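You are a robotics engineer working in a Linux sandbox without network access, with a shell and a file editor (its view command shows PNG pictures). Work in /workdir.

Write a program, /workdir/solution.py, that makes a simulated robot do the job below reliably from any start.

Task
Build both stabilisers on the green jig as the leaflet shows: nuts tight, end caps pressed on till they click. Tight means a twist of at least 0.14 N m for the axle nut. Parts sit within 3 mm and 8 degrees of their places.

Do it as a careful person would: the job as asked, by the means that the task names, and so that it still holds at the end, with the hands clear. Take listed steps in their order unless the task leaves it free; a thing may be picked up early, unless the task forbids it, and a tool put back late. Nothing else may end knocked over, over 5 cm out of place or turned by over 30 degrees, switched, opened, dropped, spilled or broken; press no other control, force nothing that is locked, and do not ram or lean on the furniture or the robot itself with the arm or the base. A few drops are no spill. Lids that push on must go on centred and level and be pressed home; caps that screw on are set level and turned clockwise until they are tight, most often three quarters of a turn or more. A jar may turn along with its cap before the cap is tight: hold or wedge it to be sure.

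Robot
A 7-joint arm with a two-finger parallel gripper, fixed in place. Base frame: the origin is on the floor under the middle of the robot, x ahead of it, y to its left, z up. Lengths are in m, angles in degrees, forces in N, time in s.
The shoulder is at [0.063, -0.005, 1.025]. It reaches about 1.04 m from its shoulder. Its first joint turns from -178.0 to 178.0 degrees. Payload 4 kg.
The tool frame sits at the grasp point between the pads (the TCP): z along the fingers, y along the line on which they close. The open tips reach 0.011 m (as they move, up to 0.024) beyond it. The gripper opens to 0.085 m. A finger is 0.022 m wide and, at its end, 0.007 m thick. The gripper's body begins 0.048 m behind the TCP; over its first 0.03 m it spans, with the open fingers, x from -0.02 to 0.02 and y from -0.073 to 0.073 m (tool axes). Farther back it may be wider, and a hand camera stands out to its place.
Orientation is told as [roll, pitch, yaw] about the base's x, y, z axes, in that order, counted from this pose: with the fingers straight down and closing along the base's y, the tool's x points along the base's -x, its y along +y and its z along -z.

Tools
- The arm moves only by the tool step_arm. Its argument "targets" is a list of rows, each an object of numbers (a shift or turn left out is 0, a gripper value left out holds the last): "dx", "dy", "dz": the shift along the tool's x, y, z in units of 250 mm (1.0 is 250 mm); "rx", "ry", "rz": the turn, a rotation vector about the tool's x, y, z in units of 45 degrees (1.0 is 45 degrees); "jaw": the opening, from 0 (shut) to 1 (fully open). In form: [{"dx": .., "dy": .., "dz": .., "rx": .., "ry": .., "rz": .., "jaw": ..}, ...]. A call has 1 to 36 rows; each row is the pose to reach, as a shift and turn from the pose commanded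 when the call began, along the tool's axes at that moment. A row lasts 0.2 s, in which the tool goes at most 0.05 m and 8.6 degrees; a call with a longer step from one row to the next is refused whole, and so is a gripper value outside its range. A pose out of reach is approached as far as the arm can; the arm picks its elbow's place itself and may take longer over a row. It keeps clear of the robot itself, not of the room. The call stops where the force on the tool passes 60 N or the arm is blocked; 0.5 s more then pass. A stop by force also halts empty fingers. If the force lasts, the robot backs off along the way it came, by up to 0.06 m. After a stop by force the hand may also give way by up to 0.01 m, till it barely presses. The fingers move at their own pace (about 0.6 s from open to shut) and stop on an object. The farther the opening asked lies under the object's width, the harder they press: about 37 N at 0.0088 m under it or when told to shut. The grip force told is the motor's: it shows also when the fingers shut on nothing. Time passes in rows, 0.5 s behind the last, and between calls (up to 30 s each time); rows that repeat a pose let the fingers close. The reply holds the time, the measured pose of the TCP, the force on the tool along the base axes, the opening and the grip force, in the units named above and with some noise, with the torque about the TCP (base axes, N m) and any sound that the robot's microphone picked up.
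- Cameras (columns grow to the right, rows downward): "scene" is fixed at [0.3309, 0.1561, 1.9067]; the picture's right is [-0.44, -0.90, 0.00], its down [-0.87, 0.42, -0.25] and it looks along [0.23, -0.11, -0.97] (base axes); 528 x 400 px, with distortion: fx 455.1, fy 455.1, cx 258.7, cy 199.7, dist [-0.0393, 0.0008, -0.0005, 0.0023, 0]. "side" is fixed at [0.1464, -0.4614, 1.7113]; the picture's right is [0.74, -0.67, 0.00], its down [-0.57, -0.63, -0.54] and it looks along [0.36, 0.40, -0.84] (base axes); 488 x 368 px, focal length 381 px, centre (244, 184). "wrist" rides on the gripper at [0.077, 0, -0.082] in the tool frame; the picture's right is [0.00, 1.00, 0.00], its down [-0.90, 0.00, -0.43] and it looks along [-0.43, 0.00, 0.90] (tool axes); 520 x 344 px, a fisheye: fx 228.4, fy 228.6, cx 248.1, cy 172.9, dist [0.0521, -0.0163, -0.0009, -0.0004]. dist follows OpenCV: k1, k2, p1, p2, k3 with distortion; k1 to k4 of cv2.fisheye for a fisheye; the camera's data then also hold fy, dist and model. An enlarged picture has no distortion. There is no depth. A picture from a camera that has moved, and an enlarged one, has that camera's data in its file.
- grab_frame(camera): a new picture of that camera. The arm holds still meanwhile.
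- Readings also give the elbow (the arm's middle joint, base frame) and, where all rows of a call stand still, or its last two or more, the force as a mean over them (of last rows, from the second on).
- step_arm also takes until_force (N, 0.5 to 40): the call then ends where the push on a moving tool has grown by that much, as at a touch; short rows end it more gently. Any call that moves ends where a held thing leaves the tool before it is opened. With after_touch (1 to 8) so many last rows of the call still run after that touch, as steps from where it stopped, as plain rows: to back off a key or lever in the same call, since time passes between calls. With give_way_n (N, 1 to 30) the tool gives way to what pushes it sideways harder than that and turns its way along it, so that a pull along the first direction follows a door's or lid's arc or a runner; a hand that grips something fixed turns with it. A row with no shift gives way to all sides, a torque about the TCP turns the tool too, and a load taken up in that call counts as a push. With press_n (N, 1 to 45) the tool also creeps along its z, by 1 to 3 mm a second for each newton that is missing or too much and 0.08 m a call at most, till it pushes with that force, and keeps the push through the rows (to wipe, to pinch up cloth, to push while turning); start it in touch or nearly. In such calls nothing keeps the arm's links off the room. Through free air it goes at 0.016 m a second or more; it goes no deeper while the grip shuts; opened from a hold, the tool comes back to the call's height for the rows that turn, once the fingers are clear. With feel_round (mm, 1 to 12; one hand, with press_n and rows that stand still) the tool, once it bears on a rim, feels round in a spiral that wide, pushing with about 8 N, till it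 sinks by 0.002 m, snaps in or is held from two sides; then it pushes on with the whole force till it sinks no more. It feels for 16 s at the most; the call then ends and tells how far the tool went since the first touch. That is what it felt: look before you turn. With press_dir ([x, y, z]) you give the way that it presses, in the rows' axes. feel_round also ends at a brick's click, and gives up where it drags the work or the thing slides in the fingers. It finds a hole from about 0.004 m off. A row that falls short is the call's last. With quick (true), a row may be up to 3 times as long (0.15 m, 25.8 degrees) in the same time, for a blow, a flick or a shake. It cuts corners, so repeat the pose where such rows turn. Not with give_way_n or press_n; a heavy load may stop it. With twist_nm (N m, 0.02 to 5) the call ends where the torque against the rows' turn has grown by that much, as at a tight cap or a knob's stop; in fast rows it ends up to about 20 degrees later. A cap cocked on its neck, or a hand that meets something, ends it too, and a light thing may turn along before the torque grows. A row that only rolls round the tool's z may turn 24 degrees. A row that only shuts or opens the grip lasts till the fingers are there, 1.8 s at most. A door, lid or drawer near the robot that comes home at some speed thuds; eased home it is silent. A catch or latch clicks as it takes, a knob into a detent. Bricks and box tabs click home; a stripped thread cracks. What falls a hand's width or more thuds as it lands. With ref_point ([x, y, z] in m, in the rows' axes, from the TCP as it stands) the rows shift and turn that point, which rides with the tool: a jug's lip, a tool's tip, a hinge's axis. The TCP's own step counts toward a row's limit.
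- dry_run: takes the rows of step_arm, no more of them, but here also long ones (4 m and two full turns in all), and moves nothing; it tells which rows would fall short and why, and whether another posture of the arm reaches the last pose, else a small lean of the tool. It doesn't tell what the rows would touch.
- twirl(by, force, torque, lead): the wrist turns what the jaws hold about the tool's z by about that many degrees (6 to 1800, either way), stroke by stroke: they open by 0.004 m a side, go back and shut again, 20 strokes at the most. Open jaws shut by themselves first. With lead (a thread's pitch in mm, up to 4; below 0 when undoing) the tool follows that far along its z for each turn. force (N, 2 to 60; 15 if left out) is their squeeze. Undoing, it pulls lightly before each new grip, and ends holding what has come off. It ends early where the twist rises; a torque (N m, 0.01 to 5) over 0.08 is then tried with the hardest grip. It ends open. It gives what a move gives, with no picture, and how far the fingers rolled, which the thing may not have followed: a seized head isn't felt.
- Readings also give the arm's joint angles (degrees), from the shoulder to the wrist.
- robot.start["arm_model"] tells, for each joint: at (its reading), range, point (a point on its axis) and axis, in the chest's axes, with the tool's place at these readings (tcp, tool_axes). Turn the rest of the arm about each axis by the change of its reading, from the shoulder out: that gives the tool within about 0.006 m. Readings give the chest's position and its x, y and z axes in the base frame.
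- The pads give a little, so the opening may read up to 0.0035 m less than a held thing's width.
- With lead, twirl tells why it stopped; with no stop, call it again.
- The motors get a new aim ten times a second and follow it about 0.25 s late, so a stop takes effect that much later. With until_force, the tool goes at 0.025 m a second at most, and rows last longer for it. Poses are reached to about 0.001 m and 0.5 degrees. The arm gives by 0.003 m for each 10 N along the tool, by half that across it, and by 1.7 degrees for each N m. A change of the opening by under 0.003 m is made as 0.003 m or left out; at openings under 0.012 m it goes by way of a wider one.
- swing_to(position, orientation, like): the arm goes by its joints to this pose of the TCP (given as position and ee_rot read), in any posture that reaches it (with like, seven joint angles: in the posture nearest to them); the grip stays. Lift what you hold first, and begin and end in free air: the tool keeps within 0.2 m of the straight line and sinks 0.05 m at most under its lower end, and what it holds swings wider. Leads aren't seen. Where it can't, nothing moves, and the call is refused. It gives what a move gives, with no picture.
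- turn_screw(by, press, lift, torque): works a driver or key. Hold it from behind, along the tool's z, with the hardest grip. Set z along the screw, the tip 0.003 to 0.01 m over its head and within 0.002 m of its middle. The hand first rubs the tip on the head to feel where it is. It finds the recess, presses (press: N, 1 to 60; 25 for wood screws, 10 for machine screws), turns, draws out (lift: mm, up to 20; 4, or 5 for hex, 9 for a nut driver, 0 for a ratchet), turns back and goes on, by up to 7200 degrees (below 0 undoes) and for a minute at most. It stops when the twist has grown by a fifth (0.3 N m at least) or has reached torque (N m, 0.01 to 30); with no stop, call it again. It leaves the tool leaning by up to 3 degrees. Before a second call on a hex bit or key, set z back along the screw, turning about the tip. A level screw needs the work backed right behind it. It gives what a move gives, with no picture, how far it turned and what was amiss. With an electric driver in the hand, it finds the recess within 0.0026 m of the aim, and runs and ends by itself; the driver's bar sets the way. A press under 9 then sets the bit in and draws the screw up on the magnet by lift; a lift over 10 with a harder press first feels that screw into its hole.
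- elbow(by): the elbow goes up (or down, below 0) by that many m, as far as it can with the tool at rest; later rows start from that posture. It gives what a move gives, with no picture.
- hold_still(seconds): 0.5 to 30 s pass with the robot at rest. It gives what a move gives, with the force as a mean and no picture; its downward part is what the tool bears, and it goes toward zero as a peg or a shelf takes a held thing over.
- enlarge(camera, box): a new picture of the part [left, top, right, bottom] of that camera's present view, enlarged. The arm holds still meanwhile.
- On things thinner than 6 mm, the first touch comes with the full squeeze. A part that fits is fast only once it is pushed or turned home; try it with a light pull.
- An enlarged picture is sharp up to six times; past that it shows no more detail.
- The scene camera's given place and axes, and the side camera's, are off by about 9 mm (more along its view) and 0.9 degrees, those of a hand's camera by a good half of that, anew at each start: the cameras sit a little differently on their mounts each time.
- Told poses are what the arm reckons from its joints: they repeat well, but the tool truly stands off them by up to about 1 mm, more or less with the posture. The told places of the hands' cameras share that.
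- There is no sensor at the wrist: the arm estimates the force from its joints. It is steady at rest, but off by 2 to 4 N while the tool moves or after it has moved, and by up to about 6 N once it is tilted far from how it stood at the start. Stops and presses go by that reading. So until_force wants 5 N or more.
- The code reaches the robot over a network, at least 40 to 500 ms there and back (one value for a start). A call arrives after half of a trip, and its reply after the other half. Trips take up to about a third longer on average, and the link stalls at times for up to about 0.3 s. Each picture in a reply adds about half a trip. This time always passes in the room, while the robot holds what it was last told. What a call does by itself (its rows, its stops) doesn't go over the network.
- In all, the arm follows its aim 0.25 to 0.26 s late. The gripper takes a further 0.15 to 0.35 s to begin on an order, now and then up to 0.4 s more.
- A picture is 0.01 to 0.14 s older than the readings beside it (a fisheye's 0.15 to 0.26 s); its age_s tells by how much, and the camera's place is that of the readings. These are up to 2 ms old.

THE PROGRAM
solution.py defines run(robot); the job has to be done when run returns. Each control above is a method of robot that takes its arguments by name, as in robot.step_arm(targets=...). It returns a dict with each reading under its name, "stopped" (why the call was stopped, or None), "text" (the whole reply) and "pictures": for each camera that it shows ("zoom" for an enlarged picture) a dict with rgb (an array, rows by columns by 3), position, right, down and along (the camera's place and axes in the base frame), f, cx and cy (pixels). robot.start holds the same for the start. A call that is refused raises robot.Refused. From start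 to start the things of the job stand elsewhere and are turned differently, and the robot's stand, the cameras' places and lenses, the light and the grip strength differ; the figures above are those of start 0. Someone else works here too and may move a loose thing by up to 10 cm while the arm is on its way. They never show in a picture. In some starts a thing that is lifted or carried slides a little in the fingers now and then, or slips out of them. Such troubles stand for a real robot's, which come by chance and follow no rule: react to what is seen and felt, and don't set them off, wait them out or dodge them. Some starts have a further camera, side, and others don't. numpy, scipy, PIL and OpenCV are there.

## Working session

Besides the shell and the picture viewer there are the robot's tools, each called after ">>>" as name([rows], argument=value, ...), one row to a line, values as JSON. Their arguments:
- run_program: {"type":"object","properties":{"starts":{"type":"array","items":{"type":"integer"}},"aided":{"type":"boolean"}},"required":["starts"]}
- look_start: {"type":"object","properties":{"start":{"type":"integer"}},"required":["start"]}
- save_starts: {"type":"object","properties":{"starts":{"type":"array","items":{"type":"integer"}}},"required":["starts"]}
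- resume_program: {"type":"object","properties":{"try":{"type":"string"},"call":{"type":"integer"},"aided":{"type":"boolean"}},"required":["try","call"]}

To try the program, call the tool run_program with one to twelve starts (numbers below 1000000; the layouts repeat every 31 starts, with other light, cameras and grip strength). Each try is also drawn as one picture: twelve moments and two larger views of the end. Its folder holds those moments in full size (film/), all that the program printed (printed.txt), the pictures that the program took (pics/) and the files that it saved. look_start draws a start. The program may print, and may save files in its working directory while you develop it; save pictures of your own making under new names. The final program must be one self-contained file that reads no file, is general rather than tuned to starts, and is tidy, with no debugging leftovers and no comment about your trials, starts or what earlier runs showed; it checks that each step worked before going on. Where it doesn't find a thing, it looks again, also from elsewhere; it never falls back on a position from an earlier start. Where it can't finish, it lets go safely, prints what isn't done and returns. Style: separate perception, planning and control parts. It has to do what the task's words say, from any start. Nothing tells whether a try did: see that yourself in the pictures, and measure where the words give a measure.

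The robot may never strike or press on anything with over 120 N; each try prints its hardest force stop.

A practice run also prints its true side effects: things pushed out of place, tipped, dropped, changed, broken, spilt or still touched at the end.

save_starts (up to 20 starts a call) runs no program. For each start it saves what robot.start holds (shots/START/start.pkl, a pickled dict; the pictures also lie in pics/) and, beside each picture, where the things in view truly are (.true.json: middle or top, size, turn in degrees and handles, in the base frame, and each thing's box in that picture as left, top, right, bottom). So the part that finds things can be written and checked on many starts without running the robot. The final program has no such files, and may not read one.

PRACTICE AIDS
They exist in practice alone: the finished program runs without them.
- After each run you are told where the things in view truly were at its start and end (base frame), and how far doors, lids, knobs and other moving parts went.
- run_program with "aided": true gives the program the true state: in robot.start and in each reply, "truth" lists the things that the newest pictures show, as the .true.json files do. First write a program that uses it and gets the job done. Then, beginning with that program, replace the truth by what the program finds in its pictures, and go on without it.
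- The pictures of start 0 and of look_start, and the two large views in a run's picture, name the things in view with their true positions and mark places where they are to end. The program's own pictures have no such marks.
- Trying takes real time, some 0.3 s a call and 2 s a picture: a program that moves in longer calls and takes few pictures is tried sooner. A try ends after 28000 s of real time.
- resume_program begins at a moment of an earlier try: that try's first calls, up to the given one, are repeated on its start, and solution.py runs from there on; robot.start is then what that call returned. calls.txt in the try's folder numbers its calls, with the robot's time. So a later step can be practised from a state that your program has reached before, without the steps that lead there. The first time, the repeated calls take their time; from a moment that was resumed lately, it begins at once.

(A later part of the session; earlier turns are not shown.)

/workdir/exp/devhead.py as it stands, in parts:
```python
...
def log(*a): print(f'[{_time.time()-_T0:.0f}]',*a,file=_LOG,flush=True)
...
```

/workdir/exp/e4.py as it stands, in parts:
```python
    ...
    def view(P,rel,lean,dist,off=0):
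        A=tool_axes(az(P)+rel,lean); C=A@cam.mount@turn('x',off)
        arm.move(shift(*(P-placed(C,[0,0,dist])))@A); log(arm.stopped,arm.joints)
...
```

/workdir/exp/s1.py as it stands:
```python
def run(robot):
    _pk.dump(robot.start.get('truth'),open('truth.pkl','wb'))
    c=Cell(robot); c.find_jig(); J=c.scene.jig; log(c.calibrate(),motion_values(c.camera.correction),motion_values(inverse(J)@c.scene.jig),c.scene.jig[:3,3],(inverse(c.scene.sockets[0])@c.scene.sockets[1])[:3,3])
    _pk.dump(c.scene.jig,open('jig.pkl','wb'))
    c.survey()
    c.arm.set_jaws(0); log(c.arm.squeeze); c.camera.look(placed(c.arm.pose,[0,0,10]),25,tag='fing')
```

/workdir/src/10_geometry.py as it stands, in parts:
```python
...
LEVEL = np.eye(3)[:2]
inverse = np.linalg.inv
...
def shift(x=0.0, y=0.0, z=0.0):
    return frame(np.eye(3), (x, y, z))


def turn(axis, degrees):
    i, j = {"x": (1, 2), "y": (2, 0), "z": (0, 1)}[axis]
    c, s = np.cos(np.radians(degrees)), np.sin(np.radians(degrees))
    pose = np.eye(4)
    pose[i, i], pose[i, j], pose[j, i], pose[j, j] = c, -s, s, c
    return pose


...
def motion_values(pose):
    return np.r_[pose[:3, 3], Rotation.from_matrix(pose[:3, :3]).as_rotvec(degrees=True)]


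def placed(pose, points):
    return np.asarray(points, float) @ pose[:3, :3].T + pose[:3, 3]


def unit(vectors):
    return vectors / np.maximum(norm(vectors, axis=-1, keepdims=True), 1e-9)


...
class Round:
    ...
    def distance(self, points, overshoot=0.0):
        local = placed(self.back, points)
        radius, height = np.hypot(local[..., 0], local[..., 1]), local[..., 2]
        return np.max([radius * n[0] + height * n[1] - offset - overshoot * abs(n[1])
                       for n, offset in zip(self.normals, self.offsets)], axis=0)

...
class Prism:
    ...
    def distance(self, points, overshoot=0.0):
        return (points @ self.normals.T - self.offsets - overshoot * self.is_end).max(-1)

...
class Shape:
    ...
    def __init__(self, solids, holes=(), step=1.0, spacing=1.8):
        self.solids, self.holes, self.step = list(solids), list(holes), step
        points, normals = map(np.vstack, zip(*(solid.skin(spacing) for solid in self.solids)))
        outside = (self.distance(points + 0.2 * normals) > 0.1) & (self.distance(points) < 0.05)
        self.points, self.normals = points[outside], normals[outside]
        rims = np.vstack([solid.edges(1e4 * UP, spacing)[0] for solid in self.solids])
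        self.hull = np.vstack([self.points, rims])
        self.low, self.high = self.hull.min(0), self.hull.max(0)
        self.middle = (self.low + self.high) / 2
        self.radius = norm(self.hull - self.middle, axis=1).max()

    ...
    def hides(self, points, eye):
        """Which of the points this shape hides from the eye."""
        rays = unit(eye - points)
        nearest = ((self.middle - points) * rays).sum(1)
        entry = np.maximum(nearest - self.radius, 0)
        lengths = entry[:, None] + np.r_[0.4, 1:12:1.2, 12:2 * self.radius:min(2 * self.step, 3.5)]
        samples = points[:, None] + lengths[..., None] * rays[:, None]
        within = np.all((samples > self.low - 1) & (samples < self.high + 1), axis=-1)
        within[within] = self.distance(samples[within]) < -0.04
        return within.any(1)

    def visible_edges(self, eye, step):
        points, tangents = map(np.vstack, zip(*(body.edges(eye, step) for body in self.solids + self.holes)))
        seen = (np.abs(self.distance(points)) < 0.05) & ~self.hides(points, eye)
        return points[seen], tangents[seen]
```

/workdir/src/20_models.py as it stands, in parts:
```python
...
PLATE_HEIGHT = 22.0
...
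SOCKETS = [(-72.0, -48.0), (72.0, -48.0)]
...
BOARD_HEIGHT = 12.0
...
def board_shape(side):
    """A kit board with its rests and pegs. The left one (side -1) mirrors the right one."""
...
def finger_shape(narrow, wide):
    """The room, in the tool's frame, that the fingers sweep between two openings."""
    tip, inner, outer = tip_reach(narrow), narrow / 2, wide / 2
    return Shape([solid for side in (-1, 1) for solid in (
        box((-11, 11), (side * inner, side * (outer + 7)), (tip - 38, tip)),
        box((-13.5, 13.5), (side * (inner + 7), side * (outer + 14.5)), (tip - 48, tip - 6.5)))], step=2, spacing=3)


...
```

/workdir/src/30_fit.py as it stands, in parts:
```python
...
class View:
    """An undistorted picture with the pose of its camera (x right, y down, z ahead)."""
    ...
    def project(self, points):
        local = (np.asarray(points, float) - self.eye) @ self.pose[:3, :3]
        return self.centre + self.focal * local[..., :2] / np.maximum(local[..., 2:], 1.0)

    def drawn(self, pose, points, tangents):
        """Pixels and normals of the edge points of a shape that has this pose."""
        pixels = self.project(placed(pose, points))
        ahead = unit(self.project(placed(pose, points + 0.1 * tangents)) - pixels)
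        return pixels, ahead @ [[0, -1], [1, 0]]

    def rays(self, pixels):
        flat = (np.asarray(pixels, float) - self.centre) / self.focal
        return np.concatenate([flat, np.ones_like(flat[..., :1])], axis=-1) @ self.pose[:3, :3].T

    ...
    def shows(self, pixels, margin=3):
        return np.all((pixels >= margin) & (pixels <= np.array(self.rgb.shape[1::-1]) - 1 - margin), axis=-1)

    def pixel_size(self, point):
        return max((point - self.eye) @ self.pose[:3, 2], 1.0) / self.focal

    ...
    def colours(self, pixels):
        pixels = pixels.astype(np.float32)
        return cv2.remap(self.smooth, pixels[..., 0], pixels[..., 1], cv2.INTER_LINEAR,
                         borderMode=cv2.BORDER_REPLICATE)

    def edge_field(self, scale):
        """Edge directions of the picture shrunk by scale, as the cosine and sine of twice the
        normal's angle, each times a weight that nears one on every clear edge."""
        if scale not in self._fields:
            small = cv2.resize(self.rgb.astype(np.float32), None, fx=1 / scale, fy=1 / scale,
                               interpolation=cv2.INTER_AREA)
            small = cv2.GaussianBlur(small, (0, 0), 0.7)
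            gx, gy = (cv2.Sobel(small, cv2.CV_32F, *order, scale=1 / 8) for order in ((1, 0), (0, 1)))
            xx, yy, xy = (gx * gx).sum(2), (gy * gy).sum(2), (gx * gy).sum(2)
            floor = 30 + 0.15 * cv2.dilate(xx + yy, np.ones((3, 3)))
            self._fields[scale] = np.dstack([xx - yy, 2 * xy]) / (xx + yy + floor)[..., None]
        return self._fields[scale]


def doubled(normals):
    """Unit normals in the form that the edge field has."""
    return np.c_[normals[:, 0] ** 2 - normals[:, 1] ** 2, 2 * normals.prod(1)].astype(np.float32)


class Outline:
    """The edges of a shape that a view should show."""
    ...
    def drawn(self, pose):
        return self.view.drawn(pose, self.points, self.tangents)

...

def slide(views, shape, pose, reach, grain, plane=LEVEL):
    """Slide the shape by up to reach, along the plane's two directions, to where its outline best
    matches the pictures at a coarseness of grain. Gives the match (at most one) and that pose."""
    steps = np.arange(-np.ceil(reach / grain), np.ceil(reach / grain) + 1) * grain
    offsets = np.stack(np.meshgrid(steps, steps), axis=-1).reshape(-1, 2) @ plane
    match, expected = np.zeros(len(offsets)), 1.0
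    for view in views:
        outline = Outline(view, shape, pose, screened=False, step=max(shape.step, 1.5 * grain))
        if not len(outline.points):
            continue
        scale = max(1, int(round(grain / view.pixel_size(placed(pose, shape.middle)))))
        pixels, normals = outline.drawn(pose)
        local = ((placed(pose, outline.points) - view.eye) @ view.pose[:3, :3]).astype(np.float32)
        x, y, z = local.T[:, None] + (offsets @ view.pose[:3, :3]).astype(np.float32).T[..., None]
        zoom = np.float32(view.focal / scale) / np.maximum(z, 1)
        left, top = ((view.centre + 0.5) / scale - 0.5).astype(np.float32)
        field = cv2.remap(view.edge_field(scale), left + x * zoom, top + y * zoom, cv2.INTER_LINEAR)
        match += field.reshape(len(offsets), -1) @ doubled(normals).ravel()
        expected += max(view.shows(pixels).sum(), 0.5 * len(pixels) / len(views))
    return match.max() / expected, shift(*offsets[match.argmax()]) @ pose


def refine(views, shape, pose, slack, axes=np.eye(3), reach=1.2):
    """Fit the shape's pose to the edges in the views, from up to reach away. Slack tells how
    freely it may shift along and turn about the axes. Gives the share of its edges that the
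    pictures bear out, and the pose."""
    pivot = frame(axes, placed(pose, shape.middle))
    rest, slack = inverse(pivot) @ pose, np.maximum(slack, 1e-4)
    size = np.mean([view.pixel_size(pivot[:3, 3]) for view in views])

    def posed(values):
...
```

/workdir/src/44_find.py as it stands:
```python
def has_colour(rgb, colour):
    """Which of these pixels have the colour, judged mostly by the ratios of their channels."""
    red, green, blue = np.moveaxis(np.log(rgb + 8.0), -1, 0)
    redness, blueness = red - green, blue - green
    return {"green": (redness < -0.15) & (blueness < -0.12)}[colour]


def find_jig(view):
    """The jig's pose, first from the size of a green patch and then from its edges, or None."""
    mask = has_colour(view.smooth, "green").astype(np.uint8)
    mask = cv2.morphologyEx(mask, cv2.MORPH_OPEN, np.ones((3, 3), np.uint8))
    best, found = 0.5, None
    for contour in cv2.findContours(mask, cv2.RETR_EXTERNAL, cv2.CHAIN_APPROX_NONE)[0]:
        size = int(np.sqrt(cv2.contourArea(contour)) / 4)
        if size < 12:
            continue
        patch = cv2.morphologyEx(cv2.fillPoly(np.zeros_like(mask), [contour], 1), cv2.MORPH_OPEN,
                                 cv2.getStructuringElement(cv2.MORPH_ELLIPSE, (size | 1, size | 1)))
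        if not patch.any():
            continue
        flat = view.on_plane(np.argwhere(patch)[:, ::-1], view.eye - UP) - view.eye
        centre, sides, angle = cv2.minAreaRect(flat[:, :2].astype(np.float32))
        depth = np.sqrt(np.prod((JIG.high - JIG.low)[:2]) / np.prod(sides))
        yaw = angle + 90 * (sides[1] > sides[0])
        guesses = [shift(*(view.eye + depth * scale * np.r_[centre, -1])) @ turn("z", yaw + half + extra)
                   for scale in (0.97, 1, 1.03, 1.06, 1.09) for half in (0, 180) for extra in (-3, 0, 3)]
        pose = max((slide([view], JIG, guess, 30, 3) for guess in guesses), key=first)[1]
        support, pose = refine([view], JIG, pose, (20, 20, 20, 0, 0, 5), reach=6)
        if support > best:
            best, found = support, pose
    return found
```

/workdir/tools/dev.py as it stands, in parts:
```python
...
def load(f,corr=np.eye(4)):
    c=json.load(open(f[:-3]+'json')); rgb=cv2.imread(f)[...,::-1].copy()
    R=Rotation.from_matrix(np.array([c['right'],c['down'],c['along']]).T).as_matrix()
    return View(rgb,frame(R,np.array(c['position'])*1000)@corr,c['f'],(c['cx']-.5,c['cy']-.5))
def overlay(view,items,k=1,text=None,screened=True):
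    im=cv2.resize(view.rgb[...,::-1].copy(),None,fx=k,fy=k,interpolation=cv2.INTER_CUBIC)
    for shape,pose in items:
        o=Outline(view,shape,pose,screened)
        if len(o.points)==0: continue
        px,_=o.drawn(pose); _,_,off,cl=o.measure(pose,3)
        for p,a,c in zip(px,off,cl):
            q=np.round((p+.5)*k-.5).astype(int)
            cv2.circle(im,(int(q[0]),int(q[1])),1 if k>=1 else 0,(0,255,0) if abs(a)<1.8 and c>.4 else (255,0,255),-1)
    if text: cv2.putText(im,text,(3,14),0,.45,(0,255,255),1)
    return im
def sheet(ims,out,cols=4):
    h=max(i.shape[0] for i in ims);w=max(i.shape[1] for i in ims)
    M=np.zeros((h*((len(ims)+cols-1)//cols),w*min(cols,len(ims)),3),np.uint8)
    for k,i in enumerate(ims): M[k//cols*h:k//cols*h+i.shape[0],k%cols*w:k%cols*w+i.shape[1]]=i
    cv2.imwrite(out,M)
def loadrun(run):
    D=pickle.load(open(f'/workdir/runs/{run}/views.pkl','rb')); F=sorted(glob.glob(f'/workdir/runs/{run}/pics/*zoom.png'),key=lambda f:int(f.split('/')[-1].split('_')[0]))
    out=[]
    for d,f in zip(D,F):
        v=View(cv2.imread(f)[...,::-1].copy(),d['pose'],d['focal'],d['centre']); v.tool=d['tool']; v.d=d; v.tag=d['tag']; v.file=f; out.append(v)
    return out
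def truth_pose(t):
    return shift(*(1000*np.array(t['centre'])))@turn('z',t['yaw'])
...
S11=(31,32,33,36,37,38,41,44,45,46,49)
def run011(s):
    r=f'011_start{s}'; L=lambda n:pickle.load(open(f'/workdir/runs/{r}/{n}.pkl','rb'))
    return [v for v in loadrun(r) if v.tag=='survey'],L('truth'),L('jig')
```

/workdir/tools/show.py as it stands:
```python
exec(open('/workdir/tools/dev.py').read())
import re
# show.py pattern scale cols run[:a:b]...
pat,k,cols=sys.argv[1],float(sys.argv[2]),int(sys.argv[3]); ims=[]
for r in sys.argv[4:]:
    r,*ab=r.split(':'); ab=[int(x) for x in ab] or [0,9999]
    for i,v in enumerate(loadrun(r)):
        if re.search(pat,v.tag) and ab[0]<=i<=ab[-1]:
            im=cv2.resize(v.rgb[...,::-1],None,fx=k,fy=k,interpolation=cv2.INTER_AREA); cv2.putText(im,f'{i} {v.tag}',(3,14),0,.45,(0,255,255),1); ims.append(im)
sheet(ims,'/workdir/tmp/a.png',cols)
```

View /workdir/start0/pics/000_scene.png

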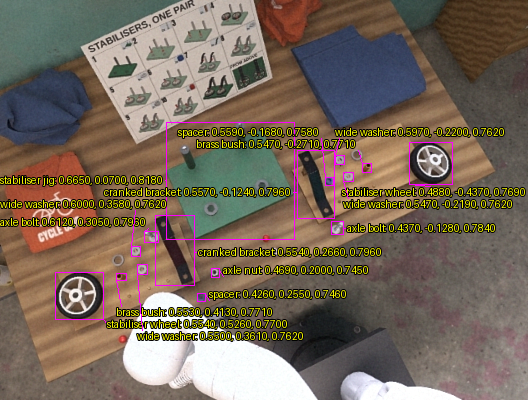

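```bash
cd /workdir && python tools/show.py survey 0.62 6 011_start41 && python - <<'E'
exec(open('/workdir/tools/dev.py').read())
V,T,J=run011(41)
print([(round(v.focal),round(v.pixel_size(v.d['args'][0]),2),v.rgb.shape) for v in V])
E
```

```text
[(823, np.float64(0.5), (520, 520, 3)), (700, np.float64(0.54), (520, 520, 3)), (817, np.float64(0.5), (520, 520, 3)), (701, np.float64(0.54), (520, 520, 3)), (823, np.float64(0.5), (520, 520, 3)), (700, np.float64(0.54), (520, 520, 3)), (823, np.float64(0.5), (520, 520, 3)), (701, np.float64(0.54), (520, 520, 3)), (817, np.float64(0.51), (520, 520, 3)), (699, np.float64(0.54), (520, 520, 3)), (803, np.float64(0.5), (520, 520, 3)), (718, np.float64(0.54), (520, 520, 3))]
```

View /workdir/tmp/a.png

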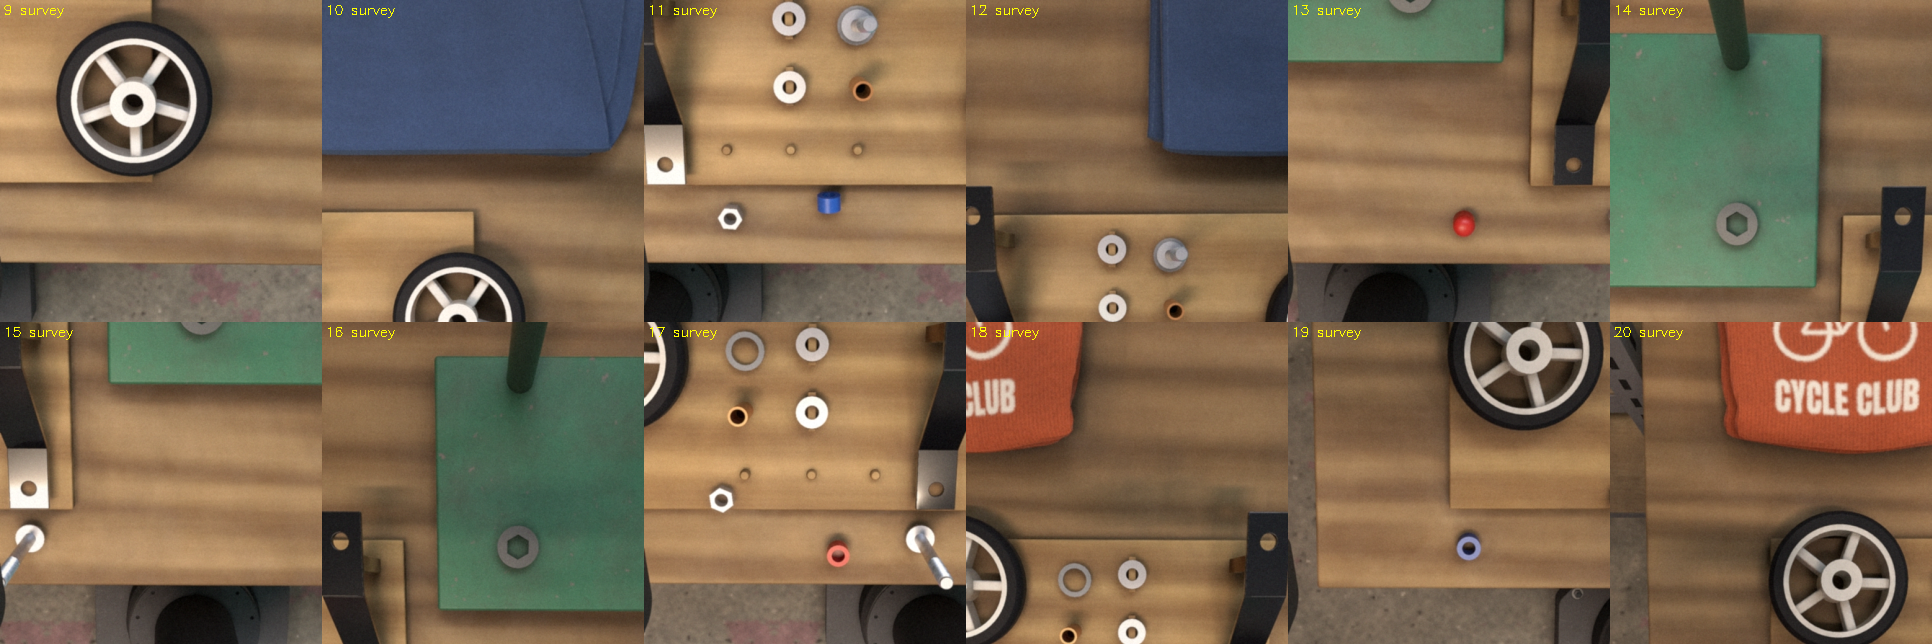

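```bash
cd /workdir && cat > tmp/t.py <<'E'
exec(open('/workdir/tools/dev.py').read())
def uv(c):
    l=np.log(c+8.); return np.c_[l[:,0]-l[:,1],l[:,2]-l[:,1],c.mean(1)]
for s in S11[:-1]:
    V,T,J=run011(s); out=[]
    ring=np.array([(x+14*np.cos(a),y+14*np.sin(a),7.5) for x,y in SOCKETS for a in np.arange(0,6.2,.2)])
    plate=np.array([(x,y,0) for x in range(-40,41,10) for y in range(-90,0,10)])
    wood=np.array([(x,y,-22) for x in range(-140,141,10) for y in range(-240,-120,10)])
    for P in (ring,plate,wood):
        c=[]
        for v in V:
            px=v.project(placed(J,P)); px=px[v.shows(px)]
            if len(px): c.append(v.colours(px[None])[0])
        c=uv(np.vstack(c)); out.append(np.median(c,0))
    print(s,*out,np.percentile(c[:,0],[1,99]),np.percentile(c[:,1],[1,99]))
E
python tmp/t.py
```

```text
31 [  0.11  -0.1  119.79] [ -0.27  -0.28 113.95] [  0.28  -0.36 134.62] [0.16 0.89] [-0.39 -0.14]
32 [  0.03  -0.04 109.72] [ -0.34  -0.22 102.26] [  0.22  -0.29 111.76] [0.19 0.25] [-0.32 -0.24]
33 [  0.03  -0.09 101.03] [-0.34 -0.28 95.36] [  0.23  -0.35 108.65] [0.04 0.26] [-0.38 -0.06]
36 [ -0.    -0.08 113.21] [ -0.37  -0.26 105.24] [  0.18  -0.35 125.21] [0.05 0.22] [-0.37  0.02]
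37 [  0.06  -0.08 123.45] [ -0.31  -0.26 113.17] [  0.23  -0.33 133.  ] [0.04 0.27] [-0.36 -0.02]
38 [ 0.01 -0.05 98.09] [-0.36 -0.23 90.55] [  0.21  -0.31 112.57] [0.18 0.24] [-0.33 -0.27]
41 [  0.04  -0.06 115.8 ] [ -0.33  -0.23 106.23] [  0.23  -0.31 127.89] [0.21 0.28] [-0.34 -0.26]
44 [  0.04  -0.08 134.3 ] [ -0.31  -0.24 123.24] [  0.22  -0.33 145.88] [0.03 0.27] [-0.37  0.  ]
45 [  0.03  -0.1  129.17] [ -0.34  -0.28 119.04] [  0.21  -0.36 139.63] [0.17 0.26] [-0.39 -0.26]
46 [  0.07  -0.06 115.91] [ -0.3   -0.24 105.04] [  0.25  -0.33 123.45] [0.16 0.29] [-0.36 -0.11]
```

```bash
cd /workdir && cat >> tools/dev.py <<'E'
def balanced(V,J):
    ring=np.array([(x+14*np.cos(a),y+14*np.sin(a),7.5) for x,y in SOCKETS for a in np.arange(0,6.2,.2)]); c=[]
    for v in V:
        px=v.project(placed(J,ring)); px=px[v.shows(px)]
        if len(px) and v.tag.startswith('cal'): c.append(v.colours(px[None])[0])
    g=115/np.median(np.vstack(c),0); out=[]
    for v in V:
        w=View((v.rgb*g).astype(np.float32),v.pose,v.focal,v.centre); w.tool,w.d,w.tag,w.file=v.tool,v.d,v.tag,v.file
        o=int(round(v.d.get('opening',85))); w.screens=[(finger_shape(o,o),w.tool)]; out.append(w)
    return out
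def run011(s):
    r=f'011_start{s}'; L=lambda n:pickle.load(open(f'/workdir/runs/{r}/{n}.pkl','rb'))
    return [v for v in balanced(loadrun(r),L('jig')) if v.tag=='survey'],L('truth'),L('jig')
E
sed -i 's/im=cv2.resize(view.rgb\[...,::-1\].copy()/im=cv2.resize(np.clip(view.rgb[...,::-1],0,255).astype(np.uint8)/' tools/dev.py
cat > tmp/t.py <<'E'
exec(open('/workdir/tools/dev.py').read())
def classes(rgb):
    red, green, blue = np.moveaxis(np.log(rgb + 8.0), -1, 0)
    u, v, b = red - green, blue - green, rgb.mean(-1)
    return {"steel": (abs(u+.03)<.14)&(v>-.14)&(v<.17)&(b>65), "black":(b<60)&(abs(u)<.17)&(abs(v-.02)<.19), "blue":(v>.2)&(u<.1)&(b>25), "red":(u>.4)&(v>-.25*u)&(b>25), "brass":(u>.3)&(v<-.3)&(v<-.5*u)}
C={"steel":(255,255,255),"black":(0,0,0),"blue":(255,0,0),"red":(0,0,255),"brass":(0,255,255)}
ims=[]
for s,ii in ((41,(2,8,6)),(44,(2,4,8)),(46,(8,9,11)),(38,(1,2,3)),(45,(3,8,9))):
    V,T,J=run011(s)
    for i in ii:
        v=V[i]; im=np.full((520,520,3),(60,130,60),np.uint8)
        for k,m in classes(v.smooth).items(): im[m]=C[k]
        ims+=[cv2.resize(x,None,fx=.62,fy=.62,interpolation=cv2.INTER_AREA) for x in (overlay(v,[]),im)]
sheet(ims,'tmp/a.png',6)
E
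python tmp/t.py
```

```text
(no output)
```

View /workdir/tmp/a.png

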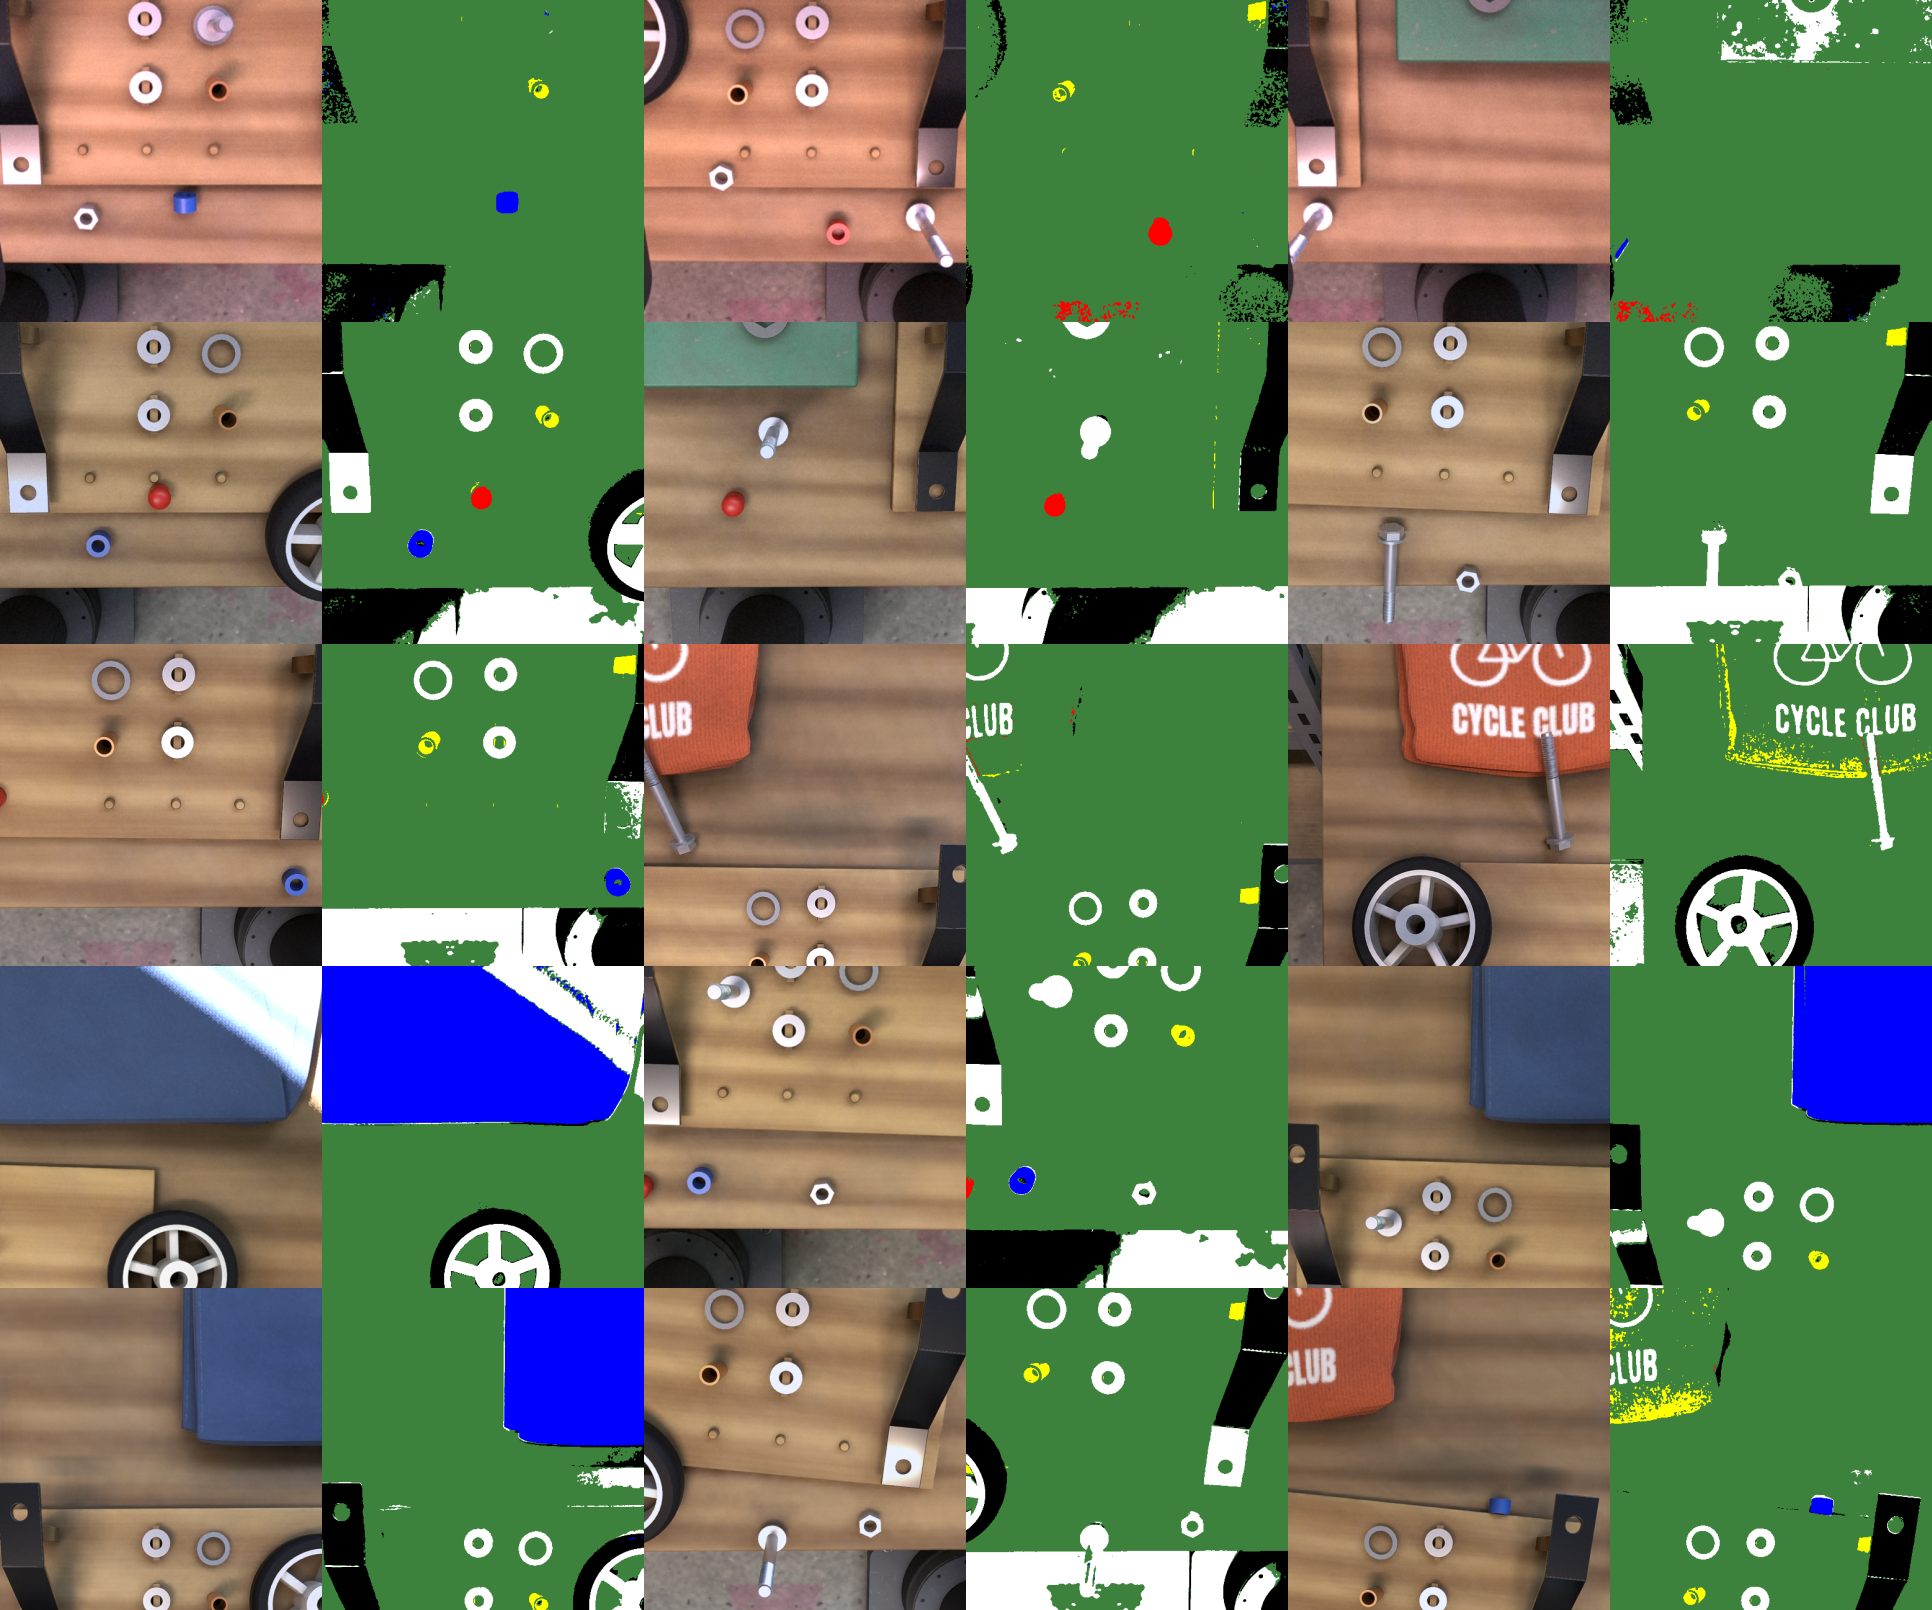

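```bash
cd /workdir && sed -i "s/if len(px) and v.tag.startswith('cal')/if len(px) and v.tag.startswith('survey')/" tools/dev.py && python - <<'E'
import re
p='/workdir/src/30_fit.py'; s=open(p).read()
s=s.replace('''    def edge_field(self, scale):''','''    @functools.cached_property
    def masks(self):
        """The pixels of each colour, judged mostly by the ratios of their channels."""
        red, green, blue = np.moveaxis(np.log(self.smooth + 8), -1, 0)
        redness, blueness, brightness = red - green, blue - green, self.smooth.mean(-1)
        grey = (np.abs(redness + 0.03) < 0.14) & (np.abs(blueness - 0.03) < 0.17)
        black = (brightness < 60) & (np.abs(redness) < 0.17) & (np.abs(blueness - 0.04) < 0.19)
        return {"steel": grey & (brightness > 60), "grey": grey | black,
                "green": (redness < -0.15) & (blueness < -0.1),
                "blue": (blueness > 0.22) & (redness < 0.1) & (brightness > 25),
                "red": (redness > 0.4) & (blueness > -0.25 * redness) & (brightness > 25),
                "brass": (redness > 0.29) & (blueness < np.minimum(-0.3, -0.5 * redness))}

    def brush(self, size, point):
        """A square of pixels that is this wide at the point."""
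        return np.ones((int(size / self.pixel_size(point)) | 1,) * 2, np.uint8)

    def silhouette(self, shape, pose):
        pixels = self.project(placed(pose, shape.hull))
        mask = np.zeros(self.rgb.shape[:2], np.uint8)
        mask[tuple(np.round(pixels[self.shows(pixels, 0)]).astype(int).T[::-1])] = 1
        if not mask.any():
            return mask
        return cv2.morphologyEx(mask, cv2.MORPH_CLOSE, self.brush(2 * shape.spacing, placed(pose, shape.middle)))

    def edge_field(self, scale):''')
open(p,'w').write(s)
p='/workdir/src/10_geometry.py'; s=open(p).read()
s=s.replace("self.solids, self.holes, self.step = list(solids), list(holes), step","self.solids, self.holes, self.step, self.spacing = list(solids), list(holes), step, spacing")
open(p,'w').write(s)
p='/workdir/src/20_models.py'; s=open(p).read()
s=s.replace('"black"','"grey"')
open(p,'w').write(s)
p='/workdir/src/44_find.py'; s=open(p).read()
s=s[s.index('def find_jig'):].replace('has_colour(view.smooth, "green")','view.masks["green"]')
s='\n\n'+s+'''

def find_board(views, jig, side):
    """The kit board on this side of the jig, as its shape and pose, or None."""
    shape, middle = board_shape(side), jig @ shift(side * 330, -110, BOARD_HEIGHT - PLATE_HEIGHT)
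    views = [view for view in views if view.shows(view.project(placed(middle, shape.hull))).mean() > 0.05]
    guesses = [slide(views, shape, middle @ turn("z", yaw), 70, 2.5) for yaw in np.arange(-18, 18.1, 1.5)]
    fits = [refine(views, shape, pose, (9, 9, 0, 0, 0, 3), reach=3) for _, pose in sorted(guesses, key=first)[-4:]]
    support, pose = max(fits, key=first)
    return support, shape, pose
'''
open(p,'w').write(s)
E
cat >> tools/dev.py <<'E'
def mosaic(V,J,items=(),z=-10,k=1.4,labels=()):
    xs,ys=np.meshgrid(np.arange(-640,640,1/k),np.arange(140,-300,-1/k)); P=placed(J,np.dstack([xs,ys,np.full(xs.shape,z)]))
    M=np.zeros(xs.shape+(3,),np.uint8); best=np.full(xs.shape,1e9)
    for v in V:
        px=v.project(P).astype(np.float32); d=np.abs(px-260).max(-1); im=cv2.remap(overlay(v,items),px[...,0],px[...,1],cv2.INTER_LINEAR)
        m=(d<best)&(d<259); M[m]=im[m]; best[m]=d[m]
    for t,p in labels:
        q=placed(inverse(J),p); cv2.putText(M,t,(int((q[0]+640)*k)-20,int((140-q[1])*k)-18),0,.42,(0,255,255),1)
    return M
E
cat > tmp/t.py <<'E'
exec(open('/workdir/tools/dev.py').read())
import time
ims=[];B={}
for s in S11[:-1]:
    V,T,J=run011(s); t=time.time(); R=[find_board(V,J,side) for side in (-1,1)]
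    br=[motion_values(inverse(J)@truth_pose(x))[[0,1,5]] for x in T if 'bracket' in x['name']]
    print(s,round(time.time()-t,1),[(round(r[0],2),motion_values(inverse(J)@r[2]@shift(-135*sd,9))[[0,1,5]]) for r,sd in zip(R,(-1,1))],sorted(br,key=first)); B[s]=[r[1:] for r in R]
pickle.dump({s:[b[1] for b in B[s]] for s in B},open('tmp/boards.pkl','wb'))
E
python tmp/t.py
```

```text
31 22.5 [(np.float64(0.39), array([-196.  , -111.03,   -2.91])), (np.float64(0.44), array([ 194.6 , -108.69,   -0.35]))] [array([-196.17, -112.56,   -3.01]), array([ 193.83, -109.59,   -0.01])]
32 21.9 [(np.float64(0.41), array([-223.5 ,  -80.02,   11.3 ])), (np.float64(0.43), array([ 199.9 , -112.04,   -0.07]))] [array([-224.47,  -80.1 ,   11.94]), array([ 199.76, -111.63,   -0.06])]
33 22.2 [(np.float64(0.42), array([-200.52, -112.28,    0.09])), (np.float64(0.43), array([203.87, -98.69,   2.34]))] [array([-200.  , -112.35,    0.07]), array([203.74, -98.42,   2.07])]
36 22.7 [(np.float64(0.39), array([-200.25, -112.27,    0.06])), (np.float64(0.4), array([ 197.03, -102.7 ,    2.08]))] [array([-199.78, -113.2 ,    0.  ]), array([ 196.91, -104.  ,    2.  ])]
37 23.3 [(np.float64(0.39), array([-200.04, -111.68,   -0.01])), (np.float64(0.39), array([ 204.05, -103.89,    3.87]))] [array([-199.78, -112.46,   -0.06]), array([ 204.23, -104.91,    3.94])]
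38 23.7 [(np.float64(0.44), array([-192.04, -111.67,   -0.88])), (np.float64(0.41), array([193.85, -88.66,  -1.73]))] [array([-192.68, -110.71,   -0.99]), array([194.11, -88.71,  -1.99])]
41 23.4 [(np.float64(0.34), array([-199.87, -111.06,   -0.02])), (np.float64(0.33), array([ 193.02, -109.  ,    0.53]))] [array([-201.36, -111.48,    0.02]), array([ 191.08, -109.23,    1.02])]
44 23.4 [(np.float64(0.38), array([-205.8 , -115.45,   -2.7 ])), (np.float64(0.41), array([ 199.86, -112.34,   -0.12]))] [array([-206.72, -115.13,   -3.06]), array([ 199.87, -112.06,   -0.06])]
45 24.3 [(np.float64(0.36), array([-218.81, -121.23,   -6.1 ])), (np.float64(0.46), array([ 199.94, -112.43,   -0.1 ]))] [array([-219.14, -120.29,   -6.1 ]), array([ 200.19, -111.81,   -0.1 ])]
46 23.4 [(np.float64(0.42), array([-192.17, -117.79,   -0.8 ])), (np.float64(0.47), array([ 196.71, -113.47,    3.  ]))] [array([-190.86, -118.18,   -1.14]), array([ 196.65, -114.85,    2.86])]
```

```bash
cd /workdir && cat > tmp/t.py <<'E'
exec(open('/workdir/tools/dev.py').read())
import cProfile,pstats
V,T,J=run011(41)
cProfile.run('find_board(V,J,1)','tmp/p'); pstats.Stats('tmp/p').sort_stats('tottime').print_stats(8)
E
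python tmp/t.py | tail -16; env | grep -i thread
```

```text
         1130493 function calls (1130489 primitive calls) in 12.055 seconds

   Ordered by: internal time
   List reduced from 191 to 8 due to restriction <8>

   ncalls  tottime  percall  cumtime  percall filename:lineno(function)
       25    4.135    0.165    9.815    0.393 /workdir/src/30_fit.py:136(slide)
      798    2.870    0.004    2.870    0.004 {remap}
    26005    1.830    0.000    1.830    0.000 {method 'reduce' of 'numpy.ufunc' objects}
      294    0.940    0.003    3.693    0.013 /workdir/src/10_geometry.py:210(hides)
     2096    0.529    0.000    1.820    0.001 /workdir/src/10_geometry.py:149(distance)
     1784    0.337    0.000    0.624    0.000 /workdir/src/10_geometry.py:96(distance)
     6410    0.258    0.000    0.260    0.000 /workdir/src/10_geometry.py:40(placed)
      892    0.120    0.000    0.497    0.001 /workdir/src/10_geometry.py:107(edges)
```

```bash
cd /workdir && python - <<'E'
p='/workdir/src/10_geometry.py'; s=open(p).read()
s=s.replace("return (points @ self.normals.T - self.offsets - overshoot * self.is_end).max(-1)","return (self.normals @ points.T - (self.offsets + overshoot * self.is_end)[:, None]).max(0)")
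a=s.index("        rays = unit(eye - points)"); b=s.index("    def visible_edges")
s=s[:a]+'''        rays = unit(eye - points) + 1e-12
        crossings = (np.array([self.low - 0.1, self.high + 0.1])[..., None] - points.T) / rays.T
        enter, leave = np.maximum(crossings.min(0).max(0), 0), crossings.max(0).min(0)
        lengths = enter[:, None] + np.r_[0.4, 1:12:1.2, 12:2 * self.radius:min(2 * self.step, 3.5)]
        ray, sample = np.nonzero(lengths < leave[:, None])
        inside = self.distance(points[ray] + lengths[ray, sample, None] * rays[ray]) < -0.04
        return np.bincount(ray[inside], minlength=len(points)) > 0

'''+s[b:]
open(p,'w').write(s)
p='/workdir/src/30_fit.py'; s=open(p).read()
a=s.index("def slide"); b=s.index("def refine")
s=s[:a]+'''def slide(views, shape, pose, reach, grain, plane=LEVEL):
    """Slide the shape by up to reach, along the plane's two directions, to where its outline best
    matches the pictures at a coarseness of grain. Gives the match (at most one) and that pose."""
    steps = np.arange(-np.ceil(reach / grain), np.ceil(reach / grain) + 1) * grain
    offsets = np.stack(np.meshgrid(steps, steps), axis=-1).reshape(-1, 2) @ plane
    match, expected = np.zeros(len(offsets)), 1.0
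    for view in views:
        outline = Outline(view, shape, pose, screened=False, step=max(shape.step, 1.5 * grain, shape.radius / 30))
        size = view.pixel_size(placed(pose, shape.middle))
        pixels, normals = outline.drawn(pose)
        expected += max(view.shows(pixels).sum(), 0.5 * len(pixels) / len(views))
        near = view.shows(pixels, -reach / size)
        if not near.any():
            continue
        scale = max(1, int(round(grain / size)))
        local = ((placed(pose, outline.points[near]) - view.eye) @ view.pose[:3, :3]).astype(np.float32)
        moves = (offsets @ view.pose[:3, :3]).astype(np.float32)
        x, y, z = (np.add.outer(moves[:, axis], local[:, axis]) for axis in range(3))
        zoom = np.float32(view.focal / scale) / np.maximum(z, 1)
        left, top = ((view.centre + 0.5) / scale - 0.5).astype(np.float32)
        field = cv2.remap(view.edge_field(scale), left + x * zoom, top + y * zoom, cv2.INTER_LINEAR)
        match += field.reshape(len(offsets), -1) @ doubled(normals[near]).ravel()
    return match.max() / expected, shift(*offsets[match.argmax()]) @ pose


'''+s[b:]
open(p,'w').write(s)
E
python tmp/t.py | tail -16
```

```text
         1124739 function calls (1124735 primitive calls) in 3.797 seconds

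   Ordered by: internal time
   List reduced from 197 to 8 due to restriction <8>

   ncalls  tottime  percall  cumtime  percall filename:lineno(function)
      798    1.151    0.001    1.151    0.001 {remap}
     1784    0.260    0.000    0.481    0.000 /workdir/src/10_geometry.py:96(distance)
       25    0.229    0.009    2.720    0.109 /workdir/src/30_fit.py:136(slide)
      450    0.223    0.000    0.223    0.000 {method 'outer' of 'numpy.ufunc' objects}
      294    0.219    0.001    0.928    0.003 /workdir/src/10_geometry.py:210(hides)
     6410    0.202    0.000    0.204    0.000 /workdir/src/10_geometry.py:40(placed)
    26599    0.184    0.000    0.184    0.000 {method 'reduce' of 'numpy.ufunc' objects}
     2096    0.142    0.000    0.176    0.000 /workdir/src/10_geometry.py:149(distance)
```

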